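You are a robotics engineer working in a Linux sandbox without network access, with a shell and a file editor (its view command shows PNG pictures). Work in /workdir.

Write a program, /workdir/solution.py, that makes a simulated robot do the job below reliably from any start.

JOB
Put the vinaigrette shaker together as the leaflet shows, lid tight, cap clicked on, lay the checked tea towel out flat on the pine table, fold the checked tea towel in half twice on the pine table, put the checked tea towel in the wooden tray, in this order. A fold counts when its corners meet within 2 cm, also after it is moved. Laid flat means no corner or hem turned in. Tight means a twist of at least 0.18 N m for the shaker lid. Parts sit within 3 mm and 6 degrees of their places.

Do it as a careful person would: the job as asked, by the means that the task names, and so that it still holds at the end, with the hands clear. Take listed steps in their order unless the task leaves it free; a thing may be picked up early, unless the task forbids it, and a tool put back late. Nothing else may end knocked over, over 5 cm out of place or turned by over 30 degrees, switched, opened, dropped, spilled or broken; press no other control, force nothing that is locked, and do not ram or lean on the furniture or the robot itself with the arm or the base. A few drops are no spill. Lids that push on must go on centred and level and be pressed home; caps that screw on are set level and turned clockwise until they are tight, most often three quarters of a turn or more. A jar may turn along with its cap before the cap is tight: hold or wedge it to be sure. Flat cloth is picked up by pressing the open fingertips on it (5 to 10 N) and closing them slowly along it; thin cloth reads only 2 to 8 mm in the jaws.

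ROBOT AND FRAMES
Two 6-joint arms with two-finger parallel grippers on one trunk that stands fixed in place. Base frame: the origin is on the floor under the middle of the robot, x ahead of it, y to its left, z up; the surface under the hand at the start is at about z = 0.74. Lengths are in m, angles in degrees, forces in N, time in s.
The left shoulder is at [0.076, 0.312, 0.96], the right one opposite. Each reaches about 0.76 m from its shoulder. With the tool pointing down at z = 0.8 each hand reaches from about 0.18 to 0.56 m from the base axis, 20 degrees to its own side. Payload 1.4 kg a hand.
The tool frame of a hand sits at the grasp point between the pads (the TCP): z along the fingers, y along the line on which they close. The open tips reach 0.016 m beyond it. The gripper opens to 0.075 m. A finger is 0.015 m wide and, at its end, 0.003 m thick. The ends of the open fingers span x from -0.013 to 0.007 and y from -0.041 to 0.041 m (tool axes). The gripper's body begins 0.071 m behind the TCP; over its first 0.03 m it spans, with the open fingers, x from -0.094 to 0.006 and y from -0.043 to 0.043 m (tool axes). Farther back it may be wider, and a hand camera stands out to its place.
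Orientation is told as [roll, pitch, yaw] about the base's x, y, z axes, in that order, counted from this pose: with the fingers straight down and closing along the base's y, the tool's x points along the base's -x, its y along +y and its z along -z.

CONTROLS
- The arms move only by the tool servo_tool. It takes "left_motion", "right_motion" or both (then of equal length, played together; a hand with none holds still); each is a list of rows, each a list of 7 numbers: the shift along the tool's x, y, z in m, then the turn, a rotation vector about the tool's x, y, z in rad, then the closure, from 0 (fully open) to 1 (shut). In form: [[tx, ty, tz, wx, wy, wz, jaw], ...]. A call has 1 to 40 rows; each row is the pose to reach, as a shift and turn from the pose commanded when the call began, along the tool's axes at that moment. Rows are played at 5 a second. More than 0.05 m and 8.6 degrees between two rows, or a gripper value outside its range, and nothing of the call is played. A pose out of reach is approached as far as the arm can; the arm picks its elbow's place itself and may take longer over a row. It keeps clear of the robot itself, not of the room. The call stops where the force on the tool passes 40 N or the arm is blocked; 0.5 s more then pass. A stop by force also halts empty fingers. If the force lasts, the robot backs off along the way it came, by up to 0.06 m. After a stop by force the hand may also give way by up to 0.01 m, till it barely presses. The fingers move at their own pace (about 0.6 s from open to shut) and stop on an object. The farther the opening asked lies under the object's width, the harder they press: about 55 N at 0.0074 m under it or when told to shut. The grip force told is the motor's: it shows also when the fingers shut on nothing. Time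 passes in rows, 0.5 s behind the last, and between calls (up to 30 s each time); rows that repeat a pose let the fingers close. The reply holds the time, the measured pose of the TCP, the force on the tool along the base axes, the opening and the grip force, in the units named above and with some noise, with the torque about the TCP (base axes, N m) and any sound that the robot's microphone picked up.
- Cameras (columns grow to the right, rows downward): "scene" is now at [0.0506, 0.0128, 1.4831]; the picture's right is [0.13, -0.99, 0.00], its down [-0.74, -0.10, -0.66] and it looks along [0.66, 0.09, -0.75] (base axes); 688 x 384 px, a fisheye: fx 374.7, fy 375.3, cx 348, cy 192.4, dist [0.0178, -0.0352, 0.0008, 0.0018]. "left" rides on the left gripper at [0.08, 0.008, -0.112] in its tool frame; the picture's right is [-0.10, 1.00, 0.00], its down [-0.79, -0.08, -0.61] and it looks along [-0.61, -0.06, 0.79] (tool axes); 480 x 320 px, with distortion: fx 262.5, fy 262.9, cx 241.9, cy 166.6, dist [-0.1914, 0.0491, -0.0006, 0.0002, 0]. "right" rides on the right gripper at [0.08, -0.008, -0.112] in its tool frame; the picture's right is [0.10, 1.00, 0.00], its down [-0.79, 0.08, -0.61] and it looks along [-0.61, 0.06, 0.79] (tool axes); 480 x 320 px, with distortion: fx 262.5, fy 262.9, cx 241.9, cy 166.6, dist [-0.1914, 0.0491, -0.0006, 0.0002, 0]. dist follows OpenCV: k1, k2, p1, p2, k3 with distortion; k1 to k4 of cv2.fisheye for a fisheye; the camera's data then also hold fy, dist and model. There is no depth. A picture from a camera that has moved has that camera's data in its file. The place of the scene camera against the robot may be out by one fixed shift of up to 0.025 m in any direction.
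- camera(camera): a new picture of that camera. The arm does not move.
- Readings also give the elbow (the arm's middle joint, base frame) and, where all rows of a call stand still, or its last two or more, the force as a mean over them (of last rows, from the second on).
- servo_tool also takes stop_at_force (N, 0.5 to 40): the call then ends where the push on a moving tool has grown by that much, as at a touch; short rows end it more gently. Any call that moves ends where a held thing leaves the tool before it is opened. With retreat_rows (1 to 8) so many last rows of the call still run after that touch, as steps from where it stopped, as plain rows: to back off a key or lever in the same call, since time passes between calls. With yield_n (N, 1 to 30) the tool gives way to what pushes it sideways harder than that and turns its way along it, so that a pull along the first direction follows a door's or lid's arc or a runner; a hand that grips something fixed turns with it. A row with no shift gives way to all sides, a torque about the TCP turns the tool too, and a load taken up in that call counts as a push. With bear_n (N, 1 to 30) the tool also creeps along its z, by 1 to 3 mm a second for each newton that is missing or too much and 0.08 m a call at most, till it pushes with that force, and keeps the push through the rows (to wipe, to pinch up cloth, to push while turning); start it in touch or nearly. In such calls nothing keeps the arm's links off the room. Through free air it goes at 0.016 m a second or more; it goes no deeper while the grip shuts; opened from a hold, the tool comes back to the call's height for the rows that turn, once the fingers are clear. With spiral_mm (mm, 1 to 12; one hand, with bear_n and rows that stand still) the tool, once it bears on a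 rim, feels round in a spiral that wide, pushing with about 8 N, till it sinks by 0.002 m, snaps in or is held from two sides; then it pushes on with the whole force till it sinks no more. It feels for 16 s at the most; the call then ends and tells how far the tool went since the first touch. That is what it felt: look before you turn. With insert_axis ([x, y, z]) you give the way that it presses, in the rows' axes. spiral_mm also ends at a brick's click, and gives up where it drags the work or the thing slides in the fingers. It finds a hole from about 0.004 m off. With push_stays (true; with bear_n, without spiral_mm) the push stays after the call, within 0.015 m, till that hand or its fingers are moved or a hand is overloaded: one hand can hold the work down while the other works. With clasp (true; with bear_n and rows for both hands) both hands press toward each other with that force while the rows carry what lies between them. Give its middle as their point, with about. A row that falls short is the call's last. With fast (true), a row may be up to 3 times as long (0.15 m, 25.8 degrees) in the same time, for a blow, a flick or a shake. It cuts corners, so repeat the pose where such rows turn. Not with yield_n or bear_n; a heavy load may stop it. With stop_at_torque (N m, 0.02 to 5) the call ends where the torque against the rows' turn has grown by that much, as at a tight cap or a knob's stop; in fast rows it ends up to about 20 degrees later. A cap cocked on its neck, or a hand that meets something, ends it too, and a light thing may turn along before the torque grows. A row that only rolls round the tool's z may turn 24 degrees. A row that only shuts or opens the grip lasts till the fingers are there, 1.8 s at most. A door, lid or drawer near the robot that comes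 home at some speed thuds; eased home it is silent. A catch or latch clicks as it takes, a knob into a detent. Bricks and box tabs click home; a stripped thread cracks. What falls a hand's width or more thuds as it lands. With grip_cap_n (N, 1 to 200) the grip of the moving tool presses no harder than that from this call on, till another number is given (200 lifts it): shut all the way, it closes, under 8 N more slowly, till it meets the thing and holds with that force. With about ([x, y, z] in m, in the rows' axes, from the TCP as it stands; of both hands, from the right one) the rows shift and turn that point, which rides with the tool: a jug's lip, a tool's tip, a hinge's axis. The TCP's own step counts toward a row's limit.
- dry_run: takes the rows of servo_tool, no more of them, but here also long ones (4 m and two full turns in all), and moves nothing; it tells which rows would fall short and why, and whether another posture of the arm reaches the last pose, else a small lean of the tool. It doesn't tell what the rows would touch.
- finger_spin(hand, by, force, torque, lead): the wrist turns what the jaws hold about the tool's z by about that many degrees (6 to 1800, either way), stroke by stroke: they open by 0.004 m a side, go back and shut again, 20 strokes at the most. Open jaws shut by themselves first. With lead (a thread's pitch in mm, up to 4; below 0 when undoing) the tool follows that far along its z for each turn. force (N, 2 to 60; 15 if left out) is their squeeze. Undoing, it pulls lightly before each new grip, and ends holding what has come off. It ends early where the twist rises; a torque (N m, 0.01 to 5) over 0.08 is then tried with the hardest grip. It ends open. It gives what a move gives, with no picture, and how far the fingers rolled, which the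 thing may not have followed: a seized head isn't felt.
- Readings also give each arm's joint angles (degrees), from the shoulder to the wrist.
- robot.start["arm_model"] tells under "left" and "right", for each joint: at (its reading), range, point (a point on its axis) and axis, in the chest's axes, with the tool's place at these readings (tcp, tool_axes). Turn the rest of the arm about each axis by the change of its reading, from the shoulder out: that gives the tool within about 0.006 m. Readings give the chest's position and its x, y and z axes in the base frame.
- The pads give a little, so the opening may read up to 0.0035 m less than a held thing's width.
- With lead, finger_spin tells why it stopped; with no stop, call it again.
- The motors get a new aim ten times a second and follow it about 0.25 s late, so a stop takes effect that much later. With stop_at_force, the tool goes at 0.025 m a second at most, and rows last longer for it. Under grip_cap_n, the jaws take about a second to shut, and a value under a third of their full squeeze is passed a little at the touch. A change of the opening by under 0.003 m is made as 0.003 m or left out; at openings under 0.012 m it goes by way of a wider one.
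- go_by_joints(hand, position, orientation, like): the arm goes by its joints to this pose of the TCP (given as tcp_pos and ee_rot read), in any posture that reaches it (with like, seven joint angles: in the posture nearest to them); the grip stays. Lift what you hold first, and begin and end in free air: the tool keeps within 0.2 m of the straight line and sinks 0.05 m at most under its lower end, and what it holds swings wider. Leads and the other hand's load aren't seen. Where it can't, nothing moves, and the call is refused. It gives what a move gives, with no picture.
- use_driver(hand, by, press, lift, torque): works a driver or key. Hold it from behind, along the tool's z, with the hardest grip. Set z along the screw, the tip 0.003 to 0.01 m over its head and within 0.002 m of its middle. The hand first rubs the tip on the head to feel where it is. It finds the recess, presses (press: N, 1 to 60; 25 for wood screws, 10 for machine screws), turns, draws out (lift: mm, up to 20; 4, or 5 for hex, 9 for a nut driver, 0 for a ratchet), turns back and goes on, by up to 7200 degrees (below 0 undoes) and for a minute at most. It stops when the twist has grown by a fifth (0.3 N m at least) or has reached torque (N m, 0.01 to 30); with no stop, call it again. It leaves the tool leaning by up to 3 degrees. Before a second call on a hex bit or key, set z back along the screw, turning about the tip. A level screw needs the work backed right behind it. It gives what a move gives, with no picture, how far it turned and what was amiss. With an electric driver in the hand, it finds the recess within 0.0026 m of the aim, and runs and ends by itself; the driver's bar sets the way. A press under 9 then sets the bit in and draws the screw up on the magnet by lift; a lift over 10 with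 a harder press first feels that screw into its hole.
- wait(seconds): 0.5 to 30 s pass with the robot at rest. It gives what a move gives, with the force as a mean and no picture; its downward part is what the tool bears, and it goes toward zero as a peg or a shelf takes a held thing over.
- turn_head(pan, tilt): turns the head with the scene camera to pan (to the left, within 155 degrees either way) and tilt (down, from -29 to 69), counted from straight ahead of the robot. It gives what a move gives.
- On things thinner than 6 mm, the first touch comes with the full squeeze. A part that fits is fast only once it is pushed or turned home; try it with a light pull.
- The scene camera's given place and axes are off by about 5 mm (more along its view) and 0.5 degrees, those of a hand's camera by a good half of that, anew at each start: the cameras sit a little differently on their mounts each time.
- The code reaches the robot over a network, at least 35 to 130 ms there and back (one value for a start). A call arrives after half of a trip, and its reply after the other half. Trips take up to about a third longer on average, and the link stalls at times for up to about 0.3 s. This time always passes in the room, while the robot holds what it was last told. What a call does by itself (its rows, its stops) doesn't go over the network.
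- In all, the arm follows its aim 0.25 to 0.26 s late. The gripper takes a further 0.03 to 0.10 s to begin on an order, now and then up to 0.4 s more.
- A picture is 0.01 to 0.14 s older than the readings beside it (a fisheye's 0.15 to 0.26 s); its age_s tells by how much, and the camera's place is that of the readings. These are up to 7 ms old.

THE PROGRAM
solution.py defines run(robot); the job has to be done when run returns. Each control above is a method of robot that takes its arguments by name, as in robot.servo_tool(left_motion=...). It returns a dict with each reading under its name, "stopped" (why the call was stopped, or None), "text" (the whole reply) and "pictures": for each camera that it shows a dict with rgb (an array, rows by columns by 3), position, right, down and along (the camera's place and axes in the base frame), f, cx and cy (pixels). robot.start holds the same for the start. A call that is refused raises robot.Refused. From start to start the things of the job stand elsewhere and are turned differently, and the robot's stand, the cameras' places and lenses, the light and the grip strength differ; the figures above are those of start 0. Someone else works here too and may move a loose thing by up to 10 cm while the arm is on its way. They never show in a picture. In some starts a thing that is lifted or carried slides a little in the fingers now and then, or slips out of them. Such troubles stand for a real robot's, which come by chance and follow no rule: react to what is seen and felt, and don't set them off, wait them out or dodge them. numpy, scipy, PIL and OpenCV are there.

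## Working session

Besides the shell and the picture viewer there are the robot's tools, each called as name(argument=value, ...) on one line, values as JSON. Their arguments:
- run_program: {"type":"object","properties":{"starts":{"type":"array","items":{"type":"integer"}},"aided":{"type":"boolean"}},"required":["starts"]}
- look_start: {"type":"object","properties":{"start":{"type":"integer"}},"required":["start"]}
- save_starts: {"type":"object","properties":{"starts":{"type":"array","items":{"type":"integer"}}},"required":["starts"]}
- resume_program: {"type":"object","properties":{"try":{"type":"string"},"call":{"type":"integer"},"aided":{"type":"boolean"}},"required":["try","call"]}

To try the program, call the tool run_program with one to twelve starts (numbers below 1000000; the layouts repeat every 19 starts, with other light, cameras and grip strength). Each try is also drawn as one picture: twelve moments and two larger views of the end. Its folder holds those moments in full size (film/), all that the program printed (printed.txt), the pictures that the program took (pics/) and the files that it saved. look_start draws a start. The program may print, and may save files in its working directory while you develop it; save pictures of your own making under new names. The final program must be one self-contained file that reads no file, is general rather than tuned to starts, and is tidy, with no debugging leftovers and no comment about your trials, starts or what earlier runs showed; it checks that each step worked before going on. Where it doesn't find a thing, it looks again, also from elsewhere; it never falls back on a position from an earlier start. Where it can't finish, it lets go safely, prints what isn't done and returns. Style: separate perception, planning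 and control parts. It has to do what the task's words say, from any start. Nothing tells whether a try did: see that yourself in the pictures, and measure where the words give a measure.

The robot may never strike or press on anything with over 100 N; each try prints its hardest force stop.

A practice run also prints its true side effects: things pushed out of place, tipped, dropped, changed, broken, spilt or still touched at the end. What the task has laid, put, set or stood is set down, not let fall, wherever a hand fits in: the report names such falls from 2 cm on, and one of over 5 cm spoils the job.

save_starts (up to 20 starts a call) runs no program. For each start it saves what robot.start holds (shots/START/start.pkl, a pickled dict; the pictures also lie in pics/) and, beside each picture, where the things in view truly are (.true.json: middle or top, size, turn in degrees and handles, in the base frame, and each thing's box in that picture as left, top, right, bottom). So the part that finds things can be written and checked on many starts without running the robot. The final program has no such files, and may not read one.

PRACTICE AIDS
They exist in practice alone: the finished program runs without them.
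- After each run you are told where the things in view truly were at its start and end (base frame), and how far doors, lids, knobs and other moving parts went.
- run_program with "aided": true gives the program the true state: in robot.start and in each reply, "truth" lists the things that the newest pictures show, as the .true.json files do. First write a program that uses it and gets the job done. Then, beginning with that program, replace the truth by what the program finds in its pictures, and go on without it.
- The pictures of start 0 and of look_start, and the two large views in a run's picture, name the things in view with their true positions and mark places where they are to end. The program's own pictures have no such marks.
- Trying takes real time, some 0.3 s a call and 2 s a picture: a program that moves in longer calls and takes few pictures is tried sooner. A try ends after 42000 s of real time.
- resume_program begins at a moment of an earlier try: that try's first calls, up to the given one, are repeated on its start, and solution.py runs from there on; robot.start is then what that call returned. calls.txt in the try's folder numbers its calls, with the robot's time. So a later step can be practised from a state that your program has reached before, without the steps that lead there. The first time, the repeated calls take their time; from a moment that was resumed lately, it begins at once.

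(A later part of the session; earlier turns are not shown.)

```bash
cd /workdir/dev; cat src/32_cloth_planning.py
```

```text
TIPS = vec(-0.001, 0, 0.016)
USUAL_TOWEL, NEAREST_HEM = (0.35, 0.49), 0.235
PRESS_DEPTH = 0.025


def plan_spread(layout):
    """Where the towel is to lie, with a long hem toward the robot: off the tray, and off the board if it can be."""
    options, paper = [], cKDTree(WORKTOP.points(0)[layout.leaflet][:, :2])
    tray, board = (slab.outline(0.02)[0] for slab in (layout.tray, layout.board))
    for y, yaw in itertools.product(np.arange(-0.25, 0.1, 0.005), range(-6, 7, 2)):
        spread = Slab(vec(NEAREST_HEM + USUAL_TOWEL[0] / 2, y), yaw, USUAL_TOWEL)
        wants = (3 * (0.03 - spread.distance(tray).min()), 0.025 - spread.distance(board).min(),
                 0.06 - paper.query(spread.outline(0.03)[0])[0].min())
        options.append((np.square(np.maximum(wants, 0)).sum() + (yaw / 300) ** 2 + (y / 30) ** 2, spread))
    return best(options)


def room_beyond(layout, spread):
    """How far from the middle of its place, away from the robot, the towel may hang without touching the leaflet."""
    paper = (WORKTOP.points(0)[layout.leaflet][:, :2] - spread.centre) @ spread.axes.T
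    ahead = paper[abs(paper[:, 1]) < spread.size[1] / 2 + 0.02, 0]
    return min(ahead.min(initial=1.0) - 0.015, 0.615 - spread.centre[0])


def lane(layout):
    """Between which values of y the pine is bare, from the tray to the board."""
    return layout.tray.corners()[:, 1].max(), layout.board.corners()[:, 1].min()


def tips_at(point, axes):
    """The tool's pose in which the fingertips stand on a point."""
    return Pose(point - axes @ TIPS + UP * 0.007 * abs(axes[2, 0]), axes)


def yaw_of(pose):
    """The yaw that a tool would have if it were swung to point down."""
    return bearing(-(rotation_between(pose.R[:, 2], -UP) @ pose.R[:, 0]))


def lean_of(pose):
    return unit(at_height(pose.R[:, 2], 0)) * angle_between(pose.R[:, 2], -UP)


@dataclass
class Station:
    """Where a hand that carries cloth is to have its fingertips, and its yaw.

    `lean` is the level vector, in degrees, along which it would like to point its fingers.
    """
    point: np.ndarray
    yaw: float
    lean: np.ndarray

    def toward(self, other, share):
        return Station(*(a + (b - a) * share for a, b in zip(vars(self).values(), vars(other).values())))

    @property
    def fingers(self):
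        return rotation(np.cross(self.lean, UP)) @ -UP


UPRIGHT = np.zeros(3)


def station_of(arm):
    """The station of an arm's target. The yaw is counted on from the arm's outward bearing."""
    pose, out = arm.target, arm.outward(arm.target.p)
    return Station(pose.to_base(TIPS), out + wrap(yaw_of(pose) - out), lean_of(pose))


@dataclass
class Grip:
    """How a hand took the cloth: its station, the bearing from there into the cloth, and how high the table read."""
    taken: Station
    inward: float
    sag: float

    def station(self, point, inward, lean=UPRIGHT):
        """The station at a point in which the cloth leaves the fingers as it did, but at the bearing `inward`."""
        turn = wrap(inward - self.inward)
        return Station(point + UP * self.sag, self.taken.yaw + turn, rotation(UP * turn) @ self.taken.lean + lean)


def subdivided(ways):
    """The ways, {arm: [Station]}, from where the arms are and in short steps that they take together."""
    ways = {arm: [station_of(arm)] + way for arm, way in ways.items()}
    counts = np.max([[math.ceil(max(norm(b.point - a.point) / 0.04, abs(b.yaw - a.yaw) / 15, 0.5))
                      for a, b in zip(way, way[1:])] for way in ways.values()], axis=0)
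    return {arm: [a.toward(b, k / count) for a, b, count in zip(way, way[1:], counts) for k in range(1, count + 1)]
            for arm, way in ways.items()}


def strain(arms, postures, stations):
    """How much {arm: joint angles} miss {arm: Station} and crowd the robot itself, as residuals."""
    residuals, postures = [], {arm: postures.get(arm, arm.goal) for arm in arms}
    for arm, station in stations.items():
        pose = arm.chain.true_pose(postures[arm], arm.errors)
        body, wrist = pose.to_base(BODY_CORNERS), pose.to_base(Chain.WRIST) - arm.chain.base
        residuals += [(pose.to_base(TIPS) - station.point) / 0.0002, wrap(yaw_of(pose) - station.yaw) / 2,
                      (pose.R[:, 2] - station.fingers) / 0.4, max(0.06 - wrist @ heading(postures[arm][0]), 0) / 0.004,
                      np.maximum(10 - np.minimum(postures[arm] - Chain.LOW, Chain.HIGH - postures[arm]), 0) / 1.5,
                      np.maximum(0.012 - body_gaps(arm.chain.balls(postures[arm])), 0) / 0.002,
                      np.maximum(0.012 - np.minimum(platform_gaps(body), body[:, 2] - TABLE - TRAY_HEIGHT), 0) / 0.002]
    return vec(*residuals, np.maximum(0.036 - arm_gaps(postures), 0) / 0.004)


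def plan_carry(arms, ways):
    """The poses along {arm: [Station]}. The hands lean as far as reach and the room between them call for."""
    tracks, routes, count = subdivided(ways), {arm: [] for arm in ways}, len(ways)
    low, high = np.tile(Chain.LOW + 2, count), np.tile(Chain.HIGH - 2, count)
    joints = np.clip(vec(*(arm.goal for arm in tracks)), low + 0.1, high - 0.1)
    for stations in zip(*tracks.values()):
        stations, last = dict(zip(tracks, stations)), joints
        joints = least_squares(lambda q: vec(strain(arms, dict(zip(tracks, q.reshape(-1, 6))), stations), (q - last) / 40),
                               last, bounds=(low, high), x_scale=10, ftol=1e-3, max_nfev=25).x
        for (arm, station), q in zip(stations.items(), joints.reshape(-1, 6)):
            routes[arm].append(arm.chain.true_pose(q, arm.errors))
            if norm(routes[arm][-1].to_base(TIPS) - station.point) > 0.03:
                raise Trouble(f"the {arm.name} arm does not reach {np.round(station.point, 2)}")
    return routes


def footing(layout, point, margin=0.008):
    """The point on the table, or on the board where that lies within a margin."""
    return at_height(point, TABLE + BOARD_HEIGHT * (layout.board.distance(point) < margin))


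def plan_pinch(arms, arm, point, yaws, room, gap):
    """A pose with both fingertips level on a point, at one of the yaws, a list of (cost, yaw); or None."""
    options, point = [], footing(room.layout, point)
    for (cost, yaw), pitch in itertools.product(yaws, (0, 8, -8, 16, -16, 24, -24, 32, -32, 40, -40)):
        pose = tips_at(point, tool_axes(yaw, pitch))
        cost += abs(pitch) / 24 + (pitch / 24) ** 2 + awkwardness(arm, pose, room, gap, sink=PRESS_DEPTH)
        if cost < math.inf:
            spare = min(arm_gap(arms, {arm: each}) for each in (pose, pose.raised(0.04)))
            options.append((cost + 8 * max(1 - spare / 0.04, 0) if spare > 0.005 else math.inf, pose))
    return best(options)


def astride(corner, facing=None):
    """The yaws at which the fingers stand on either side of a corner; by choice with the camera
    over the cloth if `facing` is true, and on the other side if it is false."""
    inward = bearing(corner.inward)
    return [(abs(turn) / 12 + 6 * (facing is not None and facing != (side == 180)), inward + side + turn)
            for side in (0, 180) for turn in (0, 15, -15, 30, -30, 45, -45)]


def first_corners(cloth):
    """Where to take a heap, in the order of how likely each place is one of the towel's own corners."""
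    if not len(cloth.contour):
        return []
    corners = sorted(cloth.corners, key=lambda corner: (not corner.sound, corner.angle > 105, abs(corner.angle - 90) if corner.sound else -corner.tip[0]))
    tips = [replace(tip, inward=heading(way + 180)) for way in (0, -90, 90, 180) if (tip := cloth.tip_toward(heading(way)))]
    lies_ahead = np.ptp(cloth.contour[:, 0]) > np.ptp(cloth.contour[:, 1])
    return [corner for corner in corners if corner.sound] + tips[:int(lies_ahead)] + corners + tips


def upper_half(cloth, left, right):
    """Which half lies on top when the towel trails toward the robot, doubled between corners at these two points.

    It is the one whose stripes show in the middle: 1 if its corner lies to the left, -1 to the right, 0 if unsure.
    """
    way = bearing(left - right)
    checks = (cloth.checks - (left + right)[:2] / 2) @ np.array([heading(way)[:2], heading(way + 90)[:2]]).T
    checks = checks[(abs(checks[:, 0]) < 0.13) & (checks[:, 1] < 0.08)]
    pairs = cKDTree(checks).query_pairs(1.3 * CHECK, output_type="ndarray")
    slants = np.angle((checks[pairs[:, 1]] - checks[pairs[:, 0]]) @ (1, 1j), deg=True) % 180
    families = [slants[abs(slants - middle) < 30] for middle in (45, 135)]
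    if min(map(len, families)) < 4:
        return 0
    skew = 180 - sum(map(np.median, families))
    trace("upper", skew)  #DBG
    return int(np.sign(skew)) if abs(skew) > 4 else 0


def third_corner(cloth, held, upper):
    """The corner of the upper half when the towel is doubled between two hands at {arm: point}.

    Returns the arm that a short hem joins to it, and the corner; None if it does not show.
    """
    options = []
    for corner, (arm, other) in itertools.product(cloth.corners, itertools.permutations(held)):
        if arm.side != -upper and 0.38 < norm(corner.tip - held[other]) < 0.49 and 0.18 < norm(corner.tip - held[arm]) < 0.36:
            run = len(cloth.run_to(corner).points)
            trace("third", arm.name, round(corner.angle), corner.sound, run, near_truth(corner.tip, 0.03))  #DBG
            options.append((-run if run >= (4 if upper else 18) else math.inf, (arm, corner)))
    return best(options)


def plan_landing(arms, arm, station, onward, room):
    """The station, leant so that both fingertips stand level on the table and can go on by a shift."""
    pose = plan_pinch(arms, arm, station.point + onward, [(abs(turn) / 8, station.yaw + turn) for turn in (0, 15, -15, 30, -30)], room, 0.05)
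    if pose is None:
        return station
    return Station(station.point, station.yaw + wrap(yaw_of(pose) - station.yaw), lean_of(pose))


def plan_setting_down(layout, stations):
    """The ways on which hands at {arm: Station} draw a towel to the middle of the bare pine."""
    middle, points = np.mean(lane(layout)), [station.point for station in stations.values()]
    half = min(norm(points[0] - points[-1]) / 2, 0.2)
    asides = (half, half) if len(points) > 1 else (-0.08, 0.1)
    return {arm: [replace(station, point=at_height(station.point, max(station.point[2], TABLE + 0.12)))]
            + [Station(vec(x, middle + arm.side * aside, TABLE + height), np.clip(station.yaw, -70, 70), UPRIGHT)
               for x, aside, height in zip((0.34, 0.46), asides, (0.3, 0.08))] for arm, station in stations.items()}


@dataclass
class Ridge:
    """Where a hand gathers a sheet along its edge: at a spot counted from the middle, and `inset` in from there at the
    bearing `inward` from the sheet's axis. The fingers point `pitch` degrees, give or take `leeway`, into the cloth."""
    spot: np.ndarray
    inward: float
    inset: float = 0.012
    pitch: float = 0
    leeway: float = 22


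def plan_ridge(arm, point, inward, room, gap, pitch, leeway):
    """A pose that gathers the cloth along a hem, with the fingers pointing about `pitch` into the cloth; or None."""
    poses = [(lean * side, tips_at(footing(room.layout, point), tool_axes(inward + 90 - 90 * side, lean)))
             for side in (1, -1) for lean in range(-42, 43, 3)]
    return best((((lean - pitch) / leeway) ** 2 + 0.5 * awkwardness(arm, pose, room, gap, sink=PRESS_DEPTH), pose) for lean, pose in poses)


def hovering(arm, pose):
    """The pose over another from which the hand's camera has a good view of what lies about the fingertips' place."""
    averted = max(-pose.R[2, 0], 0)
    swung = pose.turned(rotation(pose.R[:, 1] * 24 * averted), pose.to_base(Chain.WRIST)).shifted(vec(0, 0.04 * averted * arm.side, 0))
    return overhead(arm, swung, pose.p[2] + 0.065)


def any_yaw(arm, point):
    return [(abs(turn) / 45, arm.outward(point) + turn) for turn in range(-90, 91, 15)]


def plan_stroke(arms, arm, corner, room, gap):
    """The poses of fingertips that start on the cloth and turn a raised corner outward and down; or None."""
    for last in (0.012, 0.02):
        end = corner.tip + corner.inward * last
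        if pose := plan_pinch(arms, arm, end, any_yaw(arm, end), room, gap):
            arc = (0.06, 0), (0.058, 0.005), (0.046, 0.006), (0.037, 0.014), (0.027, 0.018), (last + 0.005, 0.014), (last, 0.007), (last, 0)
            return [pose.shifted(footing(room.layout, corner.tip + corner.inward * inside, 0.02 if height else 0.008)
                                 - footing(room.layout, end) + UP * height) for inside, height in arc]
    return None


def plan_slide(arms, start, goal, thickness, room):
    """Slides a flat thing from one Slab to another with shut fingers. Returns the arm and its poses.

    The fingers press on the line along which the table's friction acts, so that the thing turns without being twisted.
    """
    turn, size = wrap(goal.yaw - start.yaw) + 1e-6, vec(start.size)
    shift = (goal.centre - start.centre) @ (1, 1j) / (np.exp(1j * math.radians(turn)) - 1)
    moves = [(shift * (np.exp(1j * math.radians(angle)) - 1), angle) for angle in np.linspace(0, turn, 7)]
    slabs = [Slab(start.centre + (move.real, move.imag), start.yaw + angle, size) for move, angle in moves]
    course = start.axes @ (-shift.imag, shift.real) * math.radians(turn)
    spots = np.array(list(itertools.product(np.linspace(-1, 1, 7), repeat=2))) * (size / 2 - 0.028)
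    costs = abs(cross2(spots, unit(course)) - (0.27 * norm(size)) ** 2 * math.radians(turn) / norm(course)) / 0.015 - spots @ unit(course) / 0.04
    arm, options = arms[int(start.centre[1] < 0.15)], []
    for index, pitch, swing in itertools.product(np.argsort(costs)[:16], (0, 14, 28), (0, 40, -40, 80, -80)):
        poses = [tips_at(point, tool_axes(swing + slab.yaw - slabs[3].yaw, pitch, arm.outward(point)))
                 for slab in slabs for point in [slab.at(*spots[index], TABLE + thickness)]]
        cost = max(awkwardness(arm, pose, room, 0.008, sink=PRESS_DEPTH) for pose in poses[::3])
        options.append((cost + costs[index] + pitch / 14, poses))
    if best(options) is None:
        raise Trouble("there is no way to slide it there")
    return arm, best(options)


def giving_way(arms, holder, other, poses):
    """The pose in which a hand keeps its fingertips where they are and leaves the other arm room for its poses."""
    stations, postures = {holder: station_of(holder)}, [other.joints_for(pose) for pose in poses]
    fit = least_squares(lambda q: vec(*(strain(arms, {holder: q, other: posture}, stations) for posture in postures)),
                        np.clip(holder.goal, Chain.LOW + 2.1, Chain.HIGH - 2.1), bounds=(Chain.LOW + 2, Chain.HIGH - 2),
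                        x_scale=10, ftol=1e-3, max_nfev=40)
    return holder.chain.true_pose(fit.x, holder.errors)


def rolled(pose, angle):
    """The pose, tipped about its fingertips so that one finger comes down and the other goes up."""
    return pose.turned(rotation(unit(np.cross(pose.R[:, 1], UP)) * angle), pose.to_base(TIPS))


def draping(height, tension):
    """How far short of its end a hand is that holds cloth at this height, with the weight of `tension` pulling it back."""
    hanging = math.sqrt(height * height + 2 * height * tension)
    return hanging - tension * math.asinh(hanging / tension)


def laying(drop, run_in, doubt, drag=0.028):
    """The (distance from the end, height) stations of hands that lay out cloth which hangs `drop` below them.

    They glide in over `run_in`, through the heights at which the hem may touch, so that the table draws it out instead
    of turning it under. Then they go `drag` farther than the cloth is long, so that it stays taut.
    """
    glide = [(-run_in, doubt + 0.03), (-run_in, doubt), (-min(drag, 0.1 * run_in), -doubt)]
    stations = [(ahead - drop, drop + height) for ahead, height in glide]
    for height in np.arange(drop - doubt - 0.03, 0.025, -0.025):
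        ahead = -drag * math.sqrt(height / drop) - draping(height, 0.4 * (drop - height))
        stations.append((max(ahead, stations[-1][0]), height))
    return stations + [(0, 0.008)]


def scooping(point, yaw, gap):
    """The pose of a right hand that reaches under a hem which runs at the bearing `yaw`, with its lower fingertip on a point.

    The fingers slant along the hem, which keeps the hand's camera off the robot.
    """
    axes = tool_axes(yaw, 45, yaw + 90) @ rotation(vec(0, 18, 0))
    return Pose(point - axes @ (TIPS - vec(0, gap / 2 + 0.002, 0)), axes)


def folding_over(rise):
    """The (distance from the lower edge, height, slope) stations of an edge that is laid back over cloth that lies.

    The more they `rise`, the longer the upper half gets. They end beyond the lower edge, which draws the upper half taut.
    """
    return [(0.2, 0.165 + rise, 90), (0.107, 0.124 + rise, 72), (0.048, 0.068 + rise / 2, 32), (-0.012, 0.014, 0)]
```

```bash
cd /workdir/dev; python3 build.py z1.py >/dev/null; cat > d9.py <<'E'
from fake import *
for r,cp in (('135_start188','Stower343'),('135_start175','Stower346'),('135_start176','Stower878'),('135_start183','Stower364')):
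    r=glob.glob(f'/workdir/runs/{r}*')[0].split('/')[-1]
    rig=FakeRig(r,cp); layout,parts=rig.extra[:2]
    print(r,[ (k.name,p.middle.round(2)) for k,p in parts.items()], layout.board.centre.round(2))
    for name,ps in (('asis',list(parts.values())),('shaker',None)):
        if ps is None:
            ps=[standing(SHAKER,plan_stand(rig.left,Room(layout,[])))]; print('   stand',ps[0].middle.round(2))
        s=Stower(rig,layout,ps); tray=layout.tray
        x,y,_=tray.at(0,TRAY_SIZE[1]/2+s.ROOM+0.09); place=Slab(vec(max(x,s.NEAREST),y),tray.yaw-90,QUARTERED); h=layout.board
        for nm,a,b,t in (('first',Slab(vec(0.33,-0.03),0,QUARTERED),replace(place,centre=vec(s.NEAREST,y)),0),('15+60',replace(place,yaw=place.yaw+15,centre=place.centre+(0,0.06)),place,0),('15',replace(place,yaw=place.yaw+15),place,0),('board',replace(h,centre=h.centre+(0.03,-0.04)),h,0.007)):
            try: t0=time.time(); arm,poses=plan_slide(rig.arms,a,b,t,s.room); print('  ',name,nm,arm.name,poses[0].p.round(2),poses[-1].p.round(2),round(time.time()-t0,1))
            except Trouble as e: print('  ',name,nm,e)
E
python3 d9.py
```

```text
135_start188 [('lid', array([0.32, 0.31, 0.77])), ('strainer', array([0.42, 0.28, 0.75])), ('cap', array([0.34, 0.2 , 0.76]))] [0.36 0.25]
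   asis first right [ 0.39 -0.03  0.76] [ 0.31 -0.19  0.76] 1.8
   asis 15+60 right [ 0.33 -0.13  0.76] [ 0.31 -0.19  0.76] 2.0
   asis 15 there is no way to slide it there
   asis board left [0.38 0.21 0.76] [0.35 0.25 0.76] 1.6
   stand [0.37 0.45 0.81]
   shaker first right [ 0.39 -0.03  0.76] [ 0.31 -0.19  0.76] 2.0
   shaker 15+60 right [ 0.33 -0.13  0.76] [ 0.31 -0.19  0.76] 1.9
   shaker 15 there is no way to slide it there
   shaker board left [0.35 0.25 0.76] [0.32 0.29 0.76] 1.8
135_start175 [('lid', array([0.36, 0.24, 0.77])), ('strainer', array([0.39, 0.32, 0.75])), ('cap', array([0.3 , 0.17, 0.76]))] [0.35 0.25]
   asis first right [0.39 0.   0.76] [ 0.33 -0.2   0.76] 2.2
   asis 15+60 right [ 0.39 -0.13  0.76] [ 0.37 -0.2   0.76] 2.7
   asis 15 there is no way to slide it there
   asis board left [0.29 0.27 0.76] [0.26 0.31 0.76] 1.6
   stand [0.37 0.45 0.81]
   shaker first right [0.39 0.   0.76] [ 0.33 -0.2   0.76] 2.2
   shaker 15+60 right [ 0.39 -0.13  0.76] [ 0.37 -0.2   0.76] 2.6
   shaker 15 there is no way to slide it there
   shaker board left [0.35 0.25 0.76] [0.32 0.29 0.76] 1.6
135_start176 [('lid', array([0.31, 0.4 , 0.76])), ('strainer', array([0.41, 0.34, 0.75])), ('cap', array([0.33, 0.23, 0.76]))] [0.36 0.29]
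   asis first right [0.39 0.   0.76] [ 0.32 -0.18  0.76] 1.5
   asis 15+60 right [ 0.42 -0.11  0.76] [ 0.41 -0.18  0.76] 1.7
   asis 15 there is no way to slide it there
   asis board left [0.36 0.3  0.76] [0.33 0.34 0.76] 1.8
   stand [0.33 0.5  0.81]
   shaker first right [0.39 0.   0.76] [ 0.32 -0.18  0.76] 2.1
   shaker 15+60 right [ 0.42 -0.11  0.76] [ 0.41 -0.18  0.76] 2.0
   shaker 15 there is no way to slide it there
   shaker board left [0.33 0.32 0.76] [0.3  0.36 0.76] 1.5
135_start183 [('lid', array([0.28, 0.34, 0.77])), ('strainer', array([0.45, 0.3 , 0.75])), ('cap', array([0.35, 0.16, 0.75]))] [0.36 0.25]
   asis first right [0.39 0.   0.76] [ 0.33 -0.19  0.76] 2.1
   asis 15+60 right [ 0.33 -0.13  0.76] [ 0.31 -0.19  0.76] 2.6
   asis 15 there is no way to slide it there
   asis board left [0.36 0.25 0.76] [0.33 0.29 0.76] 1.4
   stand [0.37 0.45 0.81]
   shaker first right [0.39 0.   0.76] [ 0.33 -0.19  0.76] 2.2
   shaker 15+60 right [ 0.33 -0.13  0.76] [ 0.31 -0.19  0.76] 2.5
   shaker 15 there is no way to slide it there
   shaker board left [0.33 0.27 0.76] [0.3  0.31 0.76] 1.2/tmp/sol_dev.py:1939: RuntimeWarning: divide by zero encountered in scalar divide
  costs = abs(cross2(spots, unit(course)) - (0.27 * norm(size)) ** 2 * math.radians(turn) / norm(course)) / 0.015 - spots @ unit(course) / 0.04
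```

```bash
cd /workdir/dev; sed -i "s#for d in sorted(glob.glob('/workdir/runs/135_\*')):#for d in [glob.glob(f'/workdir/runs/135_*{n}')[0] for n in (173,175,176,179,183,188)]:#; s/endswith('171')/endswith('175')/; s/('171','173')/('175','173')/" d5.py; timeout 560 python3 d5.py 2>&1 | cut -c1-400 | tail -40
```

```text
135_start173 0.68 err [ 1.5 -1.3 -1.8] t91/90 0.1   guard 0.024 5 6 0.013 [array([0.357, 0.22 , 0.899])]
ok 1398 the lid is not to be found;the shaker is not to be found;the bottle with the strainer is not to be found;
135_start175 0.65 err [ 2.4  0.7 -1. ] t92/90 0.1 ok 1456 the shaker is not to be found;the bottle with the strainer is not to be found;
135_start176 0.61 err [ 1.8 -3.6 -1.8] t92/90 0.1 ok 1421 
135_start179 0.6 err [ 0.3 -2.   0.5] t89/90 0.1   guard 0.019 5 6 0.012 [array([0.353, 0.224, 0.905])]
  guard 0.025 0 6 0.011 [array([0.317, 0.164, 0.903])]
ok 1436 
135_start183 0.55 err [ 0.8 -2.5  1.8] t89/90 0.2   guard 0.027 5 6 0.014 [array([0.362, 0.22 , 0.887])]
ok 1463 
135_start188 0.5 err [ 1.3 -1.8  0.1] t88/90 0.1 ok 1462 
```

```bash
cd /workdir/dev; python3 - <<'E'
from ed import *
sub('32_cloth_planning',"shift = (goal.centre - start.centre) @ (1, 1j) / (np.exp","shift = (goal.centre - start.centre + 1e-5) @ (1, 1j) / (np.exp")
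E
python3 build.py z1.py; python3 -c "import ast;ast.parse(open('/workdir/solution.py').read())"; grep -n PATIENCE src/*
```

```text
src/40_control.py:94:    PATIENCE = 1700
src/40_control.py:118:        return self.time + seconds < self.PATIENCE
Traceback (most recent call last):
  File "<stdin>", line 2, in <module>
  File "/workdir/dev/ed.py", line 3, in sub
    s=open(f).read(); assert s.count(a)==n,(f,a,s.count(a)); open(f,'w').write(s.replace(a,b))
      ~~~~^^^
FileNotFoundError: [Errno 2] No such file or directory: '/workdir/dev/src/32_cloth_planning'
```

```bash
cd /workdir/dev; python3 - <<'E'
from ed import *
sub('32_cloth_planning.py',"shift = (goal.centre - start.centre) @ (1, 1j) / (np.exp","shift = (goal.centre - start.centre + 1e-5) @ (1, 1j) / (np.exp")
E
python3 build.py z1.py; python3 -c "import ast;ast.parse(open('/workdir/solution.py').read())"; cat > d8.py <<'E'
from env import *
for n in (171,178,181,184,187,189):
    r=glob.glob(f'/workdir/runs/135_*{n}')[0].split('/')[-1]
    L=load_log(r); print(r,list(L['states']),len(L['views']))
E
python3 d8.py; cat env.py; sed -n 1,200p dbg.py | head -150
```

```text
135_start171 [] 15
135_start178 [] 15
135_start181 [] 15
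135_start184 [] 15
135_start187 [] 15
135_start189 [] 15
import sys; sys.path.insert(0,'/workdir/dev')
import build, mont, glob, json
open('/tmp/sol_dev.py','w').write(build.source(True)); sys.path.insert(0,'/tmp')
from sol_dev import *
import sol_dev
def show(ims,cols=2,scale=1.0,out='/workdir/view/a.png'): mont.mont([np.ascontiguousarray(i) for i in ims],out,cols,scale)

import pickle, time, zlib, base64, traceback
np.set_printoptions(precision=3, suppress=True, linewidth=200)
LOG = {'calls': [], 'views': [], 'lines': [], 'states': {}, 'data': []}
TRUTH = {}
CALL0 = [0]
def ncall(): return CALL0[0] + len(LOG['calls'])
def trace(*a, level=1):
    s = f'[{ncall()}] ' + ' '.join(f'{x:.4g}' if isinstance(x, (float, np.floating)) else str(x).replace('np.float64', '') for x in a)
    LOG['lines'].append(s)
    if level == 0: print(s)
    if level == 2 and a[0] != 'settle': LOG['lines'].pop()
def trace_view(v): v.call = ncall(); v.truth = dict(TRUTH); LOG['views'].append(v)
def keep(name, *a): LOG['data'].append((ncall(), name, a))
KNOWN = {h + x for h in ('left', 'right') for x in ['_tcp_pos', '_ee_rot', '_force', '_torque', '_opening', '_grip_force', '_joint angles', '_elbow', '_mean force', " joints allow a turn about the tool's z of"]} | {'time', 'chest position', 'chest axes', 'head pan, tilt'}
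class Spy:
    def __init__(s, robot):
        s.robot = robot; s.start = robot.start; s.Refused = robot.Refused; s.note(robot.start); s.t0 = time.time()
    def note(s, r):
        for t in r.get('truth') or []: TRUTH[t['name']] = t
    def __getattr__(s, name):
        def f(**a):
            r = getattr(s.robot, name)(**a); s.note(r)
            LOG['calls'].append((name, a, {k: v for k, v in r.items() if k != 'pictures'}))
            extra = [l for l in r['text'].split('\n') if l.split(':')[0] not in KNOWN and not l.startswith('stops so far')]
            if extra and name != 'camera': trace('   >', ' | '.join(extra)[:300])
            return r
        return f
def plain(o):
    if isinstance(o, Kind): return ("@kind", o.name)
    if isinstance(o, (Pose, View, Slab, Arm, Chain)) or hasattr(o, '__dataclass_fields__') or type(o).__name__ in ('Scene', 'World', 'Layout'):
        return ('@', type(o).__name__, {k: plain(v) for k, v in o.__dict__.items()})
    if isinstance(o, dict): return {plain(k) if isinstance(k, Kind) else k: plain(v) for k, v in o.items()}
    if isinstance(o, list): return [plain(v) for v in o]
    if isinstance(o, tuple): return tuple(plain(v) for v in o)
    return o
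def unplain(o):
    if isinstance(o, tuple) and len(o) == 2 and isinstance(o[0], str) and o[0] == "@kind": return KINDS[o[1]]
    if isinstance(o, tuple) and len(o) == 3 and isinstance(o[0], str) and o[0] == '@':
        x = object.__new__(globals()[o[1]]); x.__dict__.update({k: unplain(v) for k, v in o[2].items()}); return x
    if isinstance(o, dict): return {unplain(k): unplain(v) for k, v in o.items()}
    if isinstance(o, list): return [unplain(v) for v in o]
    if isinstance(o, tuple): return tuple(unplain(v) for v in o)
    return o
def checkpoint(name, rig, extra=None):
    LOG['states'][name] = (ncall(), pickle.dumps(plain((rig.arms, rig.scene_error, extra)))); trace('checkpoint', name)
def restore(robot, blob):
    n, s = pickle.loads(zlib.decompress(base64.b64decode(blob))); CALL0[0] = LOG['call0'] = n
    rig = object.__new__(Rig); rig.robot = robot; rig.sounds = []; rig.time = 0
    rig.arms, rig.scene_error, extra = unplain(pickle.loads(s)); rig.left, rig.right = rig.arms; RIG[0] = rig
    return rig, extra
def save_log(robot):
    open('trace.txt', 'w').write('\n'.join(LOG['lines']) + '\n')
    views, LOG['views'] = LOG['views'], []
    for k in range(0, len(views), 40): pickle.dump(plain(views[k:k + 40]), open(f'views{k // 40:03}.pkl', 'wb'))
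    pickle.dump(plain(LOG), open('log.pkl', 'wb')); print('real', round(time.time() - robot.t0), 'calls', ncall())
def debug_run(robot, body):
    robot = Spy(robot)
    try: body(robot)
    except Exception: trace(traceback.format_exc()[-350:], level=0)
    finally: save_log(robot)
def load_log(name, views=True):
    import glob
    log = unplain(pickle.load(open(f'/workdir/runs/{name}/log.pkl', 'rb')))
    for f in sorted(glob.glob(f'/workdir/runs/{name}/views*.pkl')) * views: log['views'] += unplain(pickle.load(open(f, 'rb')))
    return log

TNAMES = {'shaker': 'shaker lid', 'bottle with the strainer': 'strainer insert', 'bottle': 'vinaigrette shaker', 'strainer': 'strainer insert', 'lid': 'shaker lid', 'cap': 'spout cap'}
def verdict(part):
    t = TRUTH.get(TNAMES[part.kind.name])
    return '' if not t else f"err {(((part.at(0.122) if part.kind is SHAKER else part.at(0.119) if part.kind is OPEN_SHAKER else part.middle) - t['centre']) * 1000).round(1)} t{part.tilt:.0f}/{t['tilt']}"
def truths(*names):
    return ' '.join(f"{n}{TRUTH[TNAMES[n]]['centre']}t{TRUTH[TNAMES[n]]['tilt']}y{TRUTH[TNAMES[n]]['yaw']:.0f}" for n in names or list(TNAMES)[2:] if TNAMES[n] in TRUTH)
KINDS = {k.name: k for k in (BOTTLE, STRAINER, LID, CAP, SHAKER, OPEN_SHAKER)}
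def towel_truth(corner=None):
    t = TRUTH.get('checked tea towel')
    if not t: return ''
    c = np.array(t['own_corners'])
    if corner is None: return f"open {t['lies_open']} top {t['top_z']} " + ' '.join(str(x) for x in c)
    k = norm((c - corner.tip)[:, :2]).argmin()
    return f'c{k} err {((corner.tip - c[k]) * 1000).round(0)}'
def towel_held(arm):
    RIG[0].look(arm); t = TRUTH.get('checked tea towel')
    if not t: return ''
    d = np.array(t['own_corners']) - arm.pose.to_base(TIPS); k = norm(d).argmin()
    return f'holds c{k} at {(d[k] * 1000).round(0)}'
RIG = [None]
def C(): return np.array(TRUTH['checked tea towel']['own_corners']) if 'checked tea towel' in TRUTH else np.zeros((4,3))
def mm(v): return (np.asarray(v)*1000).round(0).astype(int).tolist()
def near_truth(p,r=0.06): return {k:mm(d) for k,d in enumerate(C()-p) if norm(d)<r}
def gaps():
    c=C(); t=TRUTH.get('checked tea towel',{}); return 'c1-c0',mm(c[1]-c[0]),'c2-c3',mm(c[2]-c[3]),'c3-c0',mm(c[3]-c[0]),'max',round(1000*norm(c[:,None]-c).max()),round(1000*norm((c[:,None]-c)[...,:2]).max()),'open',t.get('lies_open'),'top',t.get('top_z')
def spy(name,*arms):
    for a in arms or [None]: RIG[0].look(a)
    trace(name,mm(C()-(0,0,TABLE)),[(mm(a.pose.to_base(TIPS)-a.target.to_base(TIPS)),near_truth(a.pose.to_base(TIPS),0.08)) for a in arms if a])
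def sides():
    c=C(); return 'sides',mm(norm(c-np.roll(c,-1,0))),'diag',mm(norm(c[:2]-c[2:])),'open',TRUTH.get('checked tea towel',{}).get('lies_open'),'top',TRUTH.get('checked tea towel',{}).get('top_z')
def uv(way):
    c=C(); k=np.argmax(c[:,2]); return 'uv',mm((c-c[k])@np.array([heading(way),heading(way+90)]).T),'z',mm(c[:,2]-TABLE),'max',mm(norm(c[:,None]-c).max())
PARTS=[{}]
def mark(name,job): checkpoint(name,job.rig,(job.layout,PARTS[0],{a.name:g for a,g in job.grips.items()}))
def resume(robot,cls):
    rig,(layout,parts,*extra)=restore(robot,BLOBS[min(BLOBS,key=lambda t:abs(t-robot.start['time']))]); PARTS[0]=parts; job=cls(rig,layout,parts.values())
    if extra and isinstance(extra[0],dict): job.grips={getattr(rig,n):g for n,g in extra[0].items()}
    return job
def other(job,cls): return cls(job.rig,job.layout,PARTS[0].values())
RNG=np.random.default_rng(1)
def pick(*a): return a[RNG.integers(len(a))]
def terse(*a): return str(a).replace(',','').replace("'",'')[1:-1]
def fold_truth(way,half=False):
    c=C(); c=np.c_[c@np.array([heading(way),heading(way+90)]).T,c[:,2]-TABLE]
    if not c[:,:2].any(): return ''
    if half:
        c=c[np.lexsort((c[:,2],c[:,0]>c[:,0].mean()))]; return terse('near',mm((c[1]-c[0])[:2]),'far',mm((c[3]-c[2])[:2]),'z',mm(c[:,2]))
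    c=c[np.argsort(c[:,2])]; return terse(mm((c[1:]-c[0])[:,:2]),'z',mm(c[:,2]),'max',mm(norm(c[:,None]-c).max()))
```

```bash
cd /workdir/dev; cat > d8.py <<'E'
from env import *
for n in (171,178,181,184,187,189):
    r=glob.glob(f'/workdir/runs/135_*{n}')[0].split('/')[-1]
    L=load_log(r); vs=L['views']; 
    for v in vs: sol_dev.TRUTH.update(v.truth)
    layout=Layout(vs[0],find_board(vs[0]),find_tray(vs[0])); t=time.time()
    parts=find_parts((BOTTLE,STRAINER,LID,CAP),[vs[0]]+vs[4:],layout)
    print(r,[verdict(p) for p in parts.values()],round(time.time()-t))
E
python3 d8.py
```

```text
135_start171 ['err [-0.2 -2.1 -0.1] t0/0', 'err [-1.3 -2.4 -2.7] t14/22', 'err [ 1.  -1.2  0.2] t0/0', 'err [ 0.1 -2.3 -0.3] t21/23'] 7
135_start178 ['err [-1.5 -0.2  0.2] t0/0', 'err [-1.9 -1.2 -0.3] t0/0', 'err [-0.7 -1.1  0.3] t0/0', 'err [-1.6 -0.8 -0.6] t20/20'] 5
135_start181 ['err [-0.6 -1.8  0.2] t0/0', 'err [-0.7 -2.7 -2.4] t8/17', 'err [-1.2 -3.4  0.4] t0/0', 'err [-1.  -2.1  0.5] t0/0'] 5
135_start184 ['err [-2.6 -0.8 -0.1] t0/0', 'err [-3.  -1.  -2.3] t12/20', 'err [-1.9 -1.5  0.3] t0/0', 'err [-2.6 -2.4  0.4] t0/0'] 6
135_start187 ['err [-0.8 -2.  -0.7] t10/10', 'err [-1.4 -2.2 -0.3] t0/0', 'err [ 1.5 -1.9  1. ] t0/0', 'err [ 0.1 -2.6  0.2] t0/0'] 6
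135_start189 ['err [ 0.5  0.4 -0. ] t0/0', 'err [ 0.1 -1.5 -0.1] t0/0', 'err [ 0.1 -0.8  0.1] t0/0', 'err [-2.1 -1.   0.5] t0/0'] 5
```

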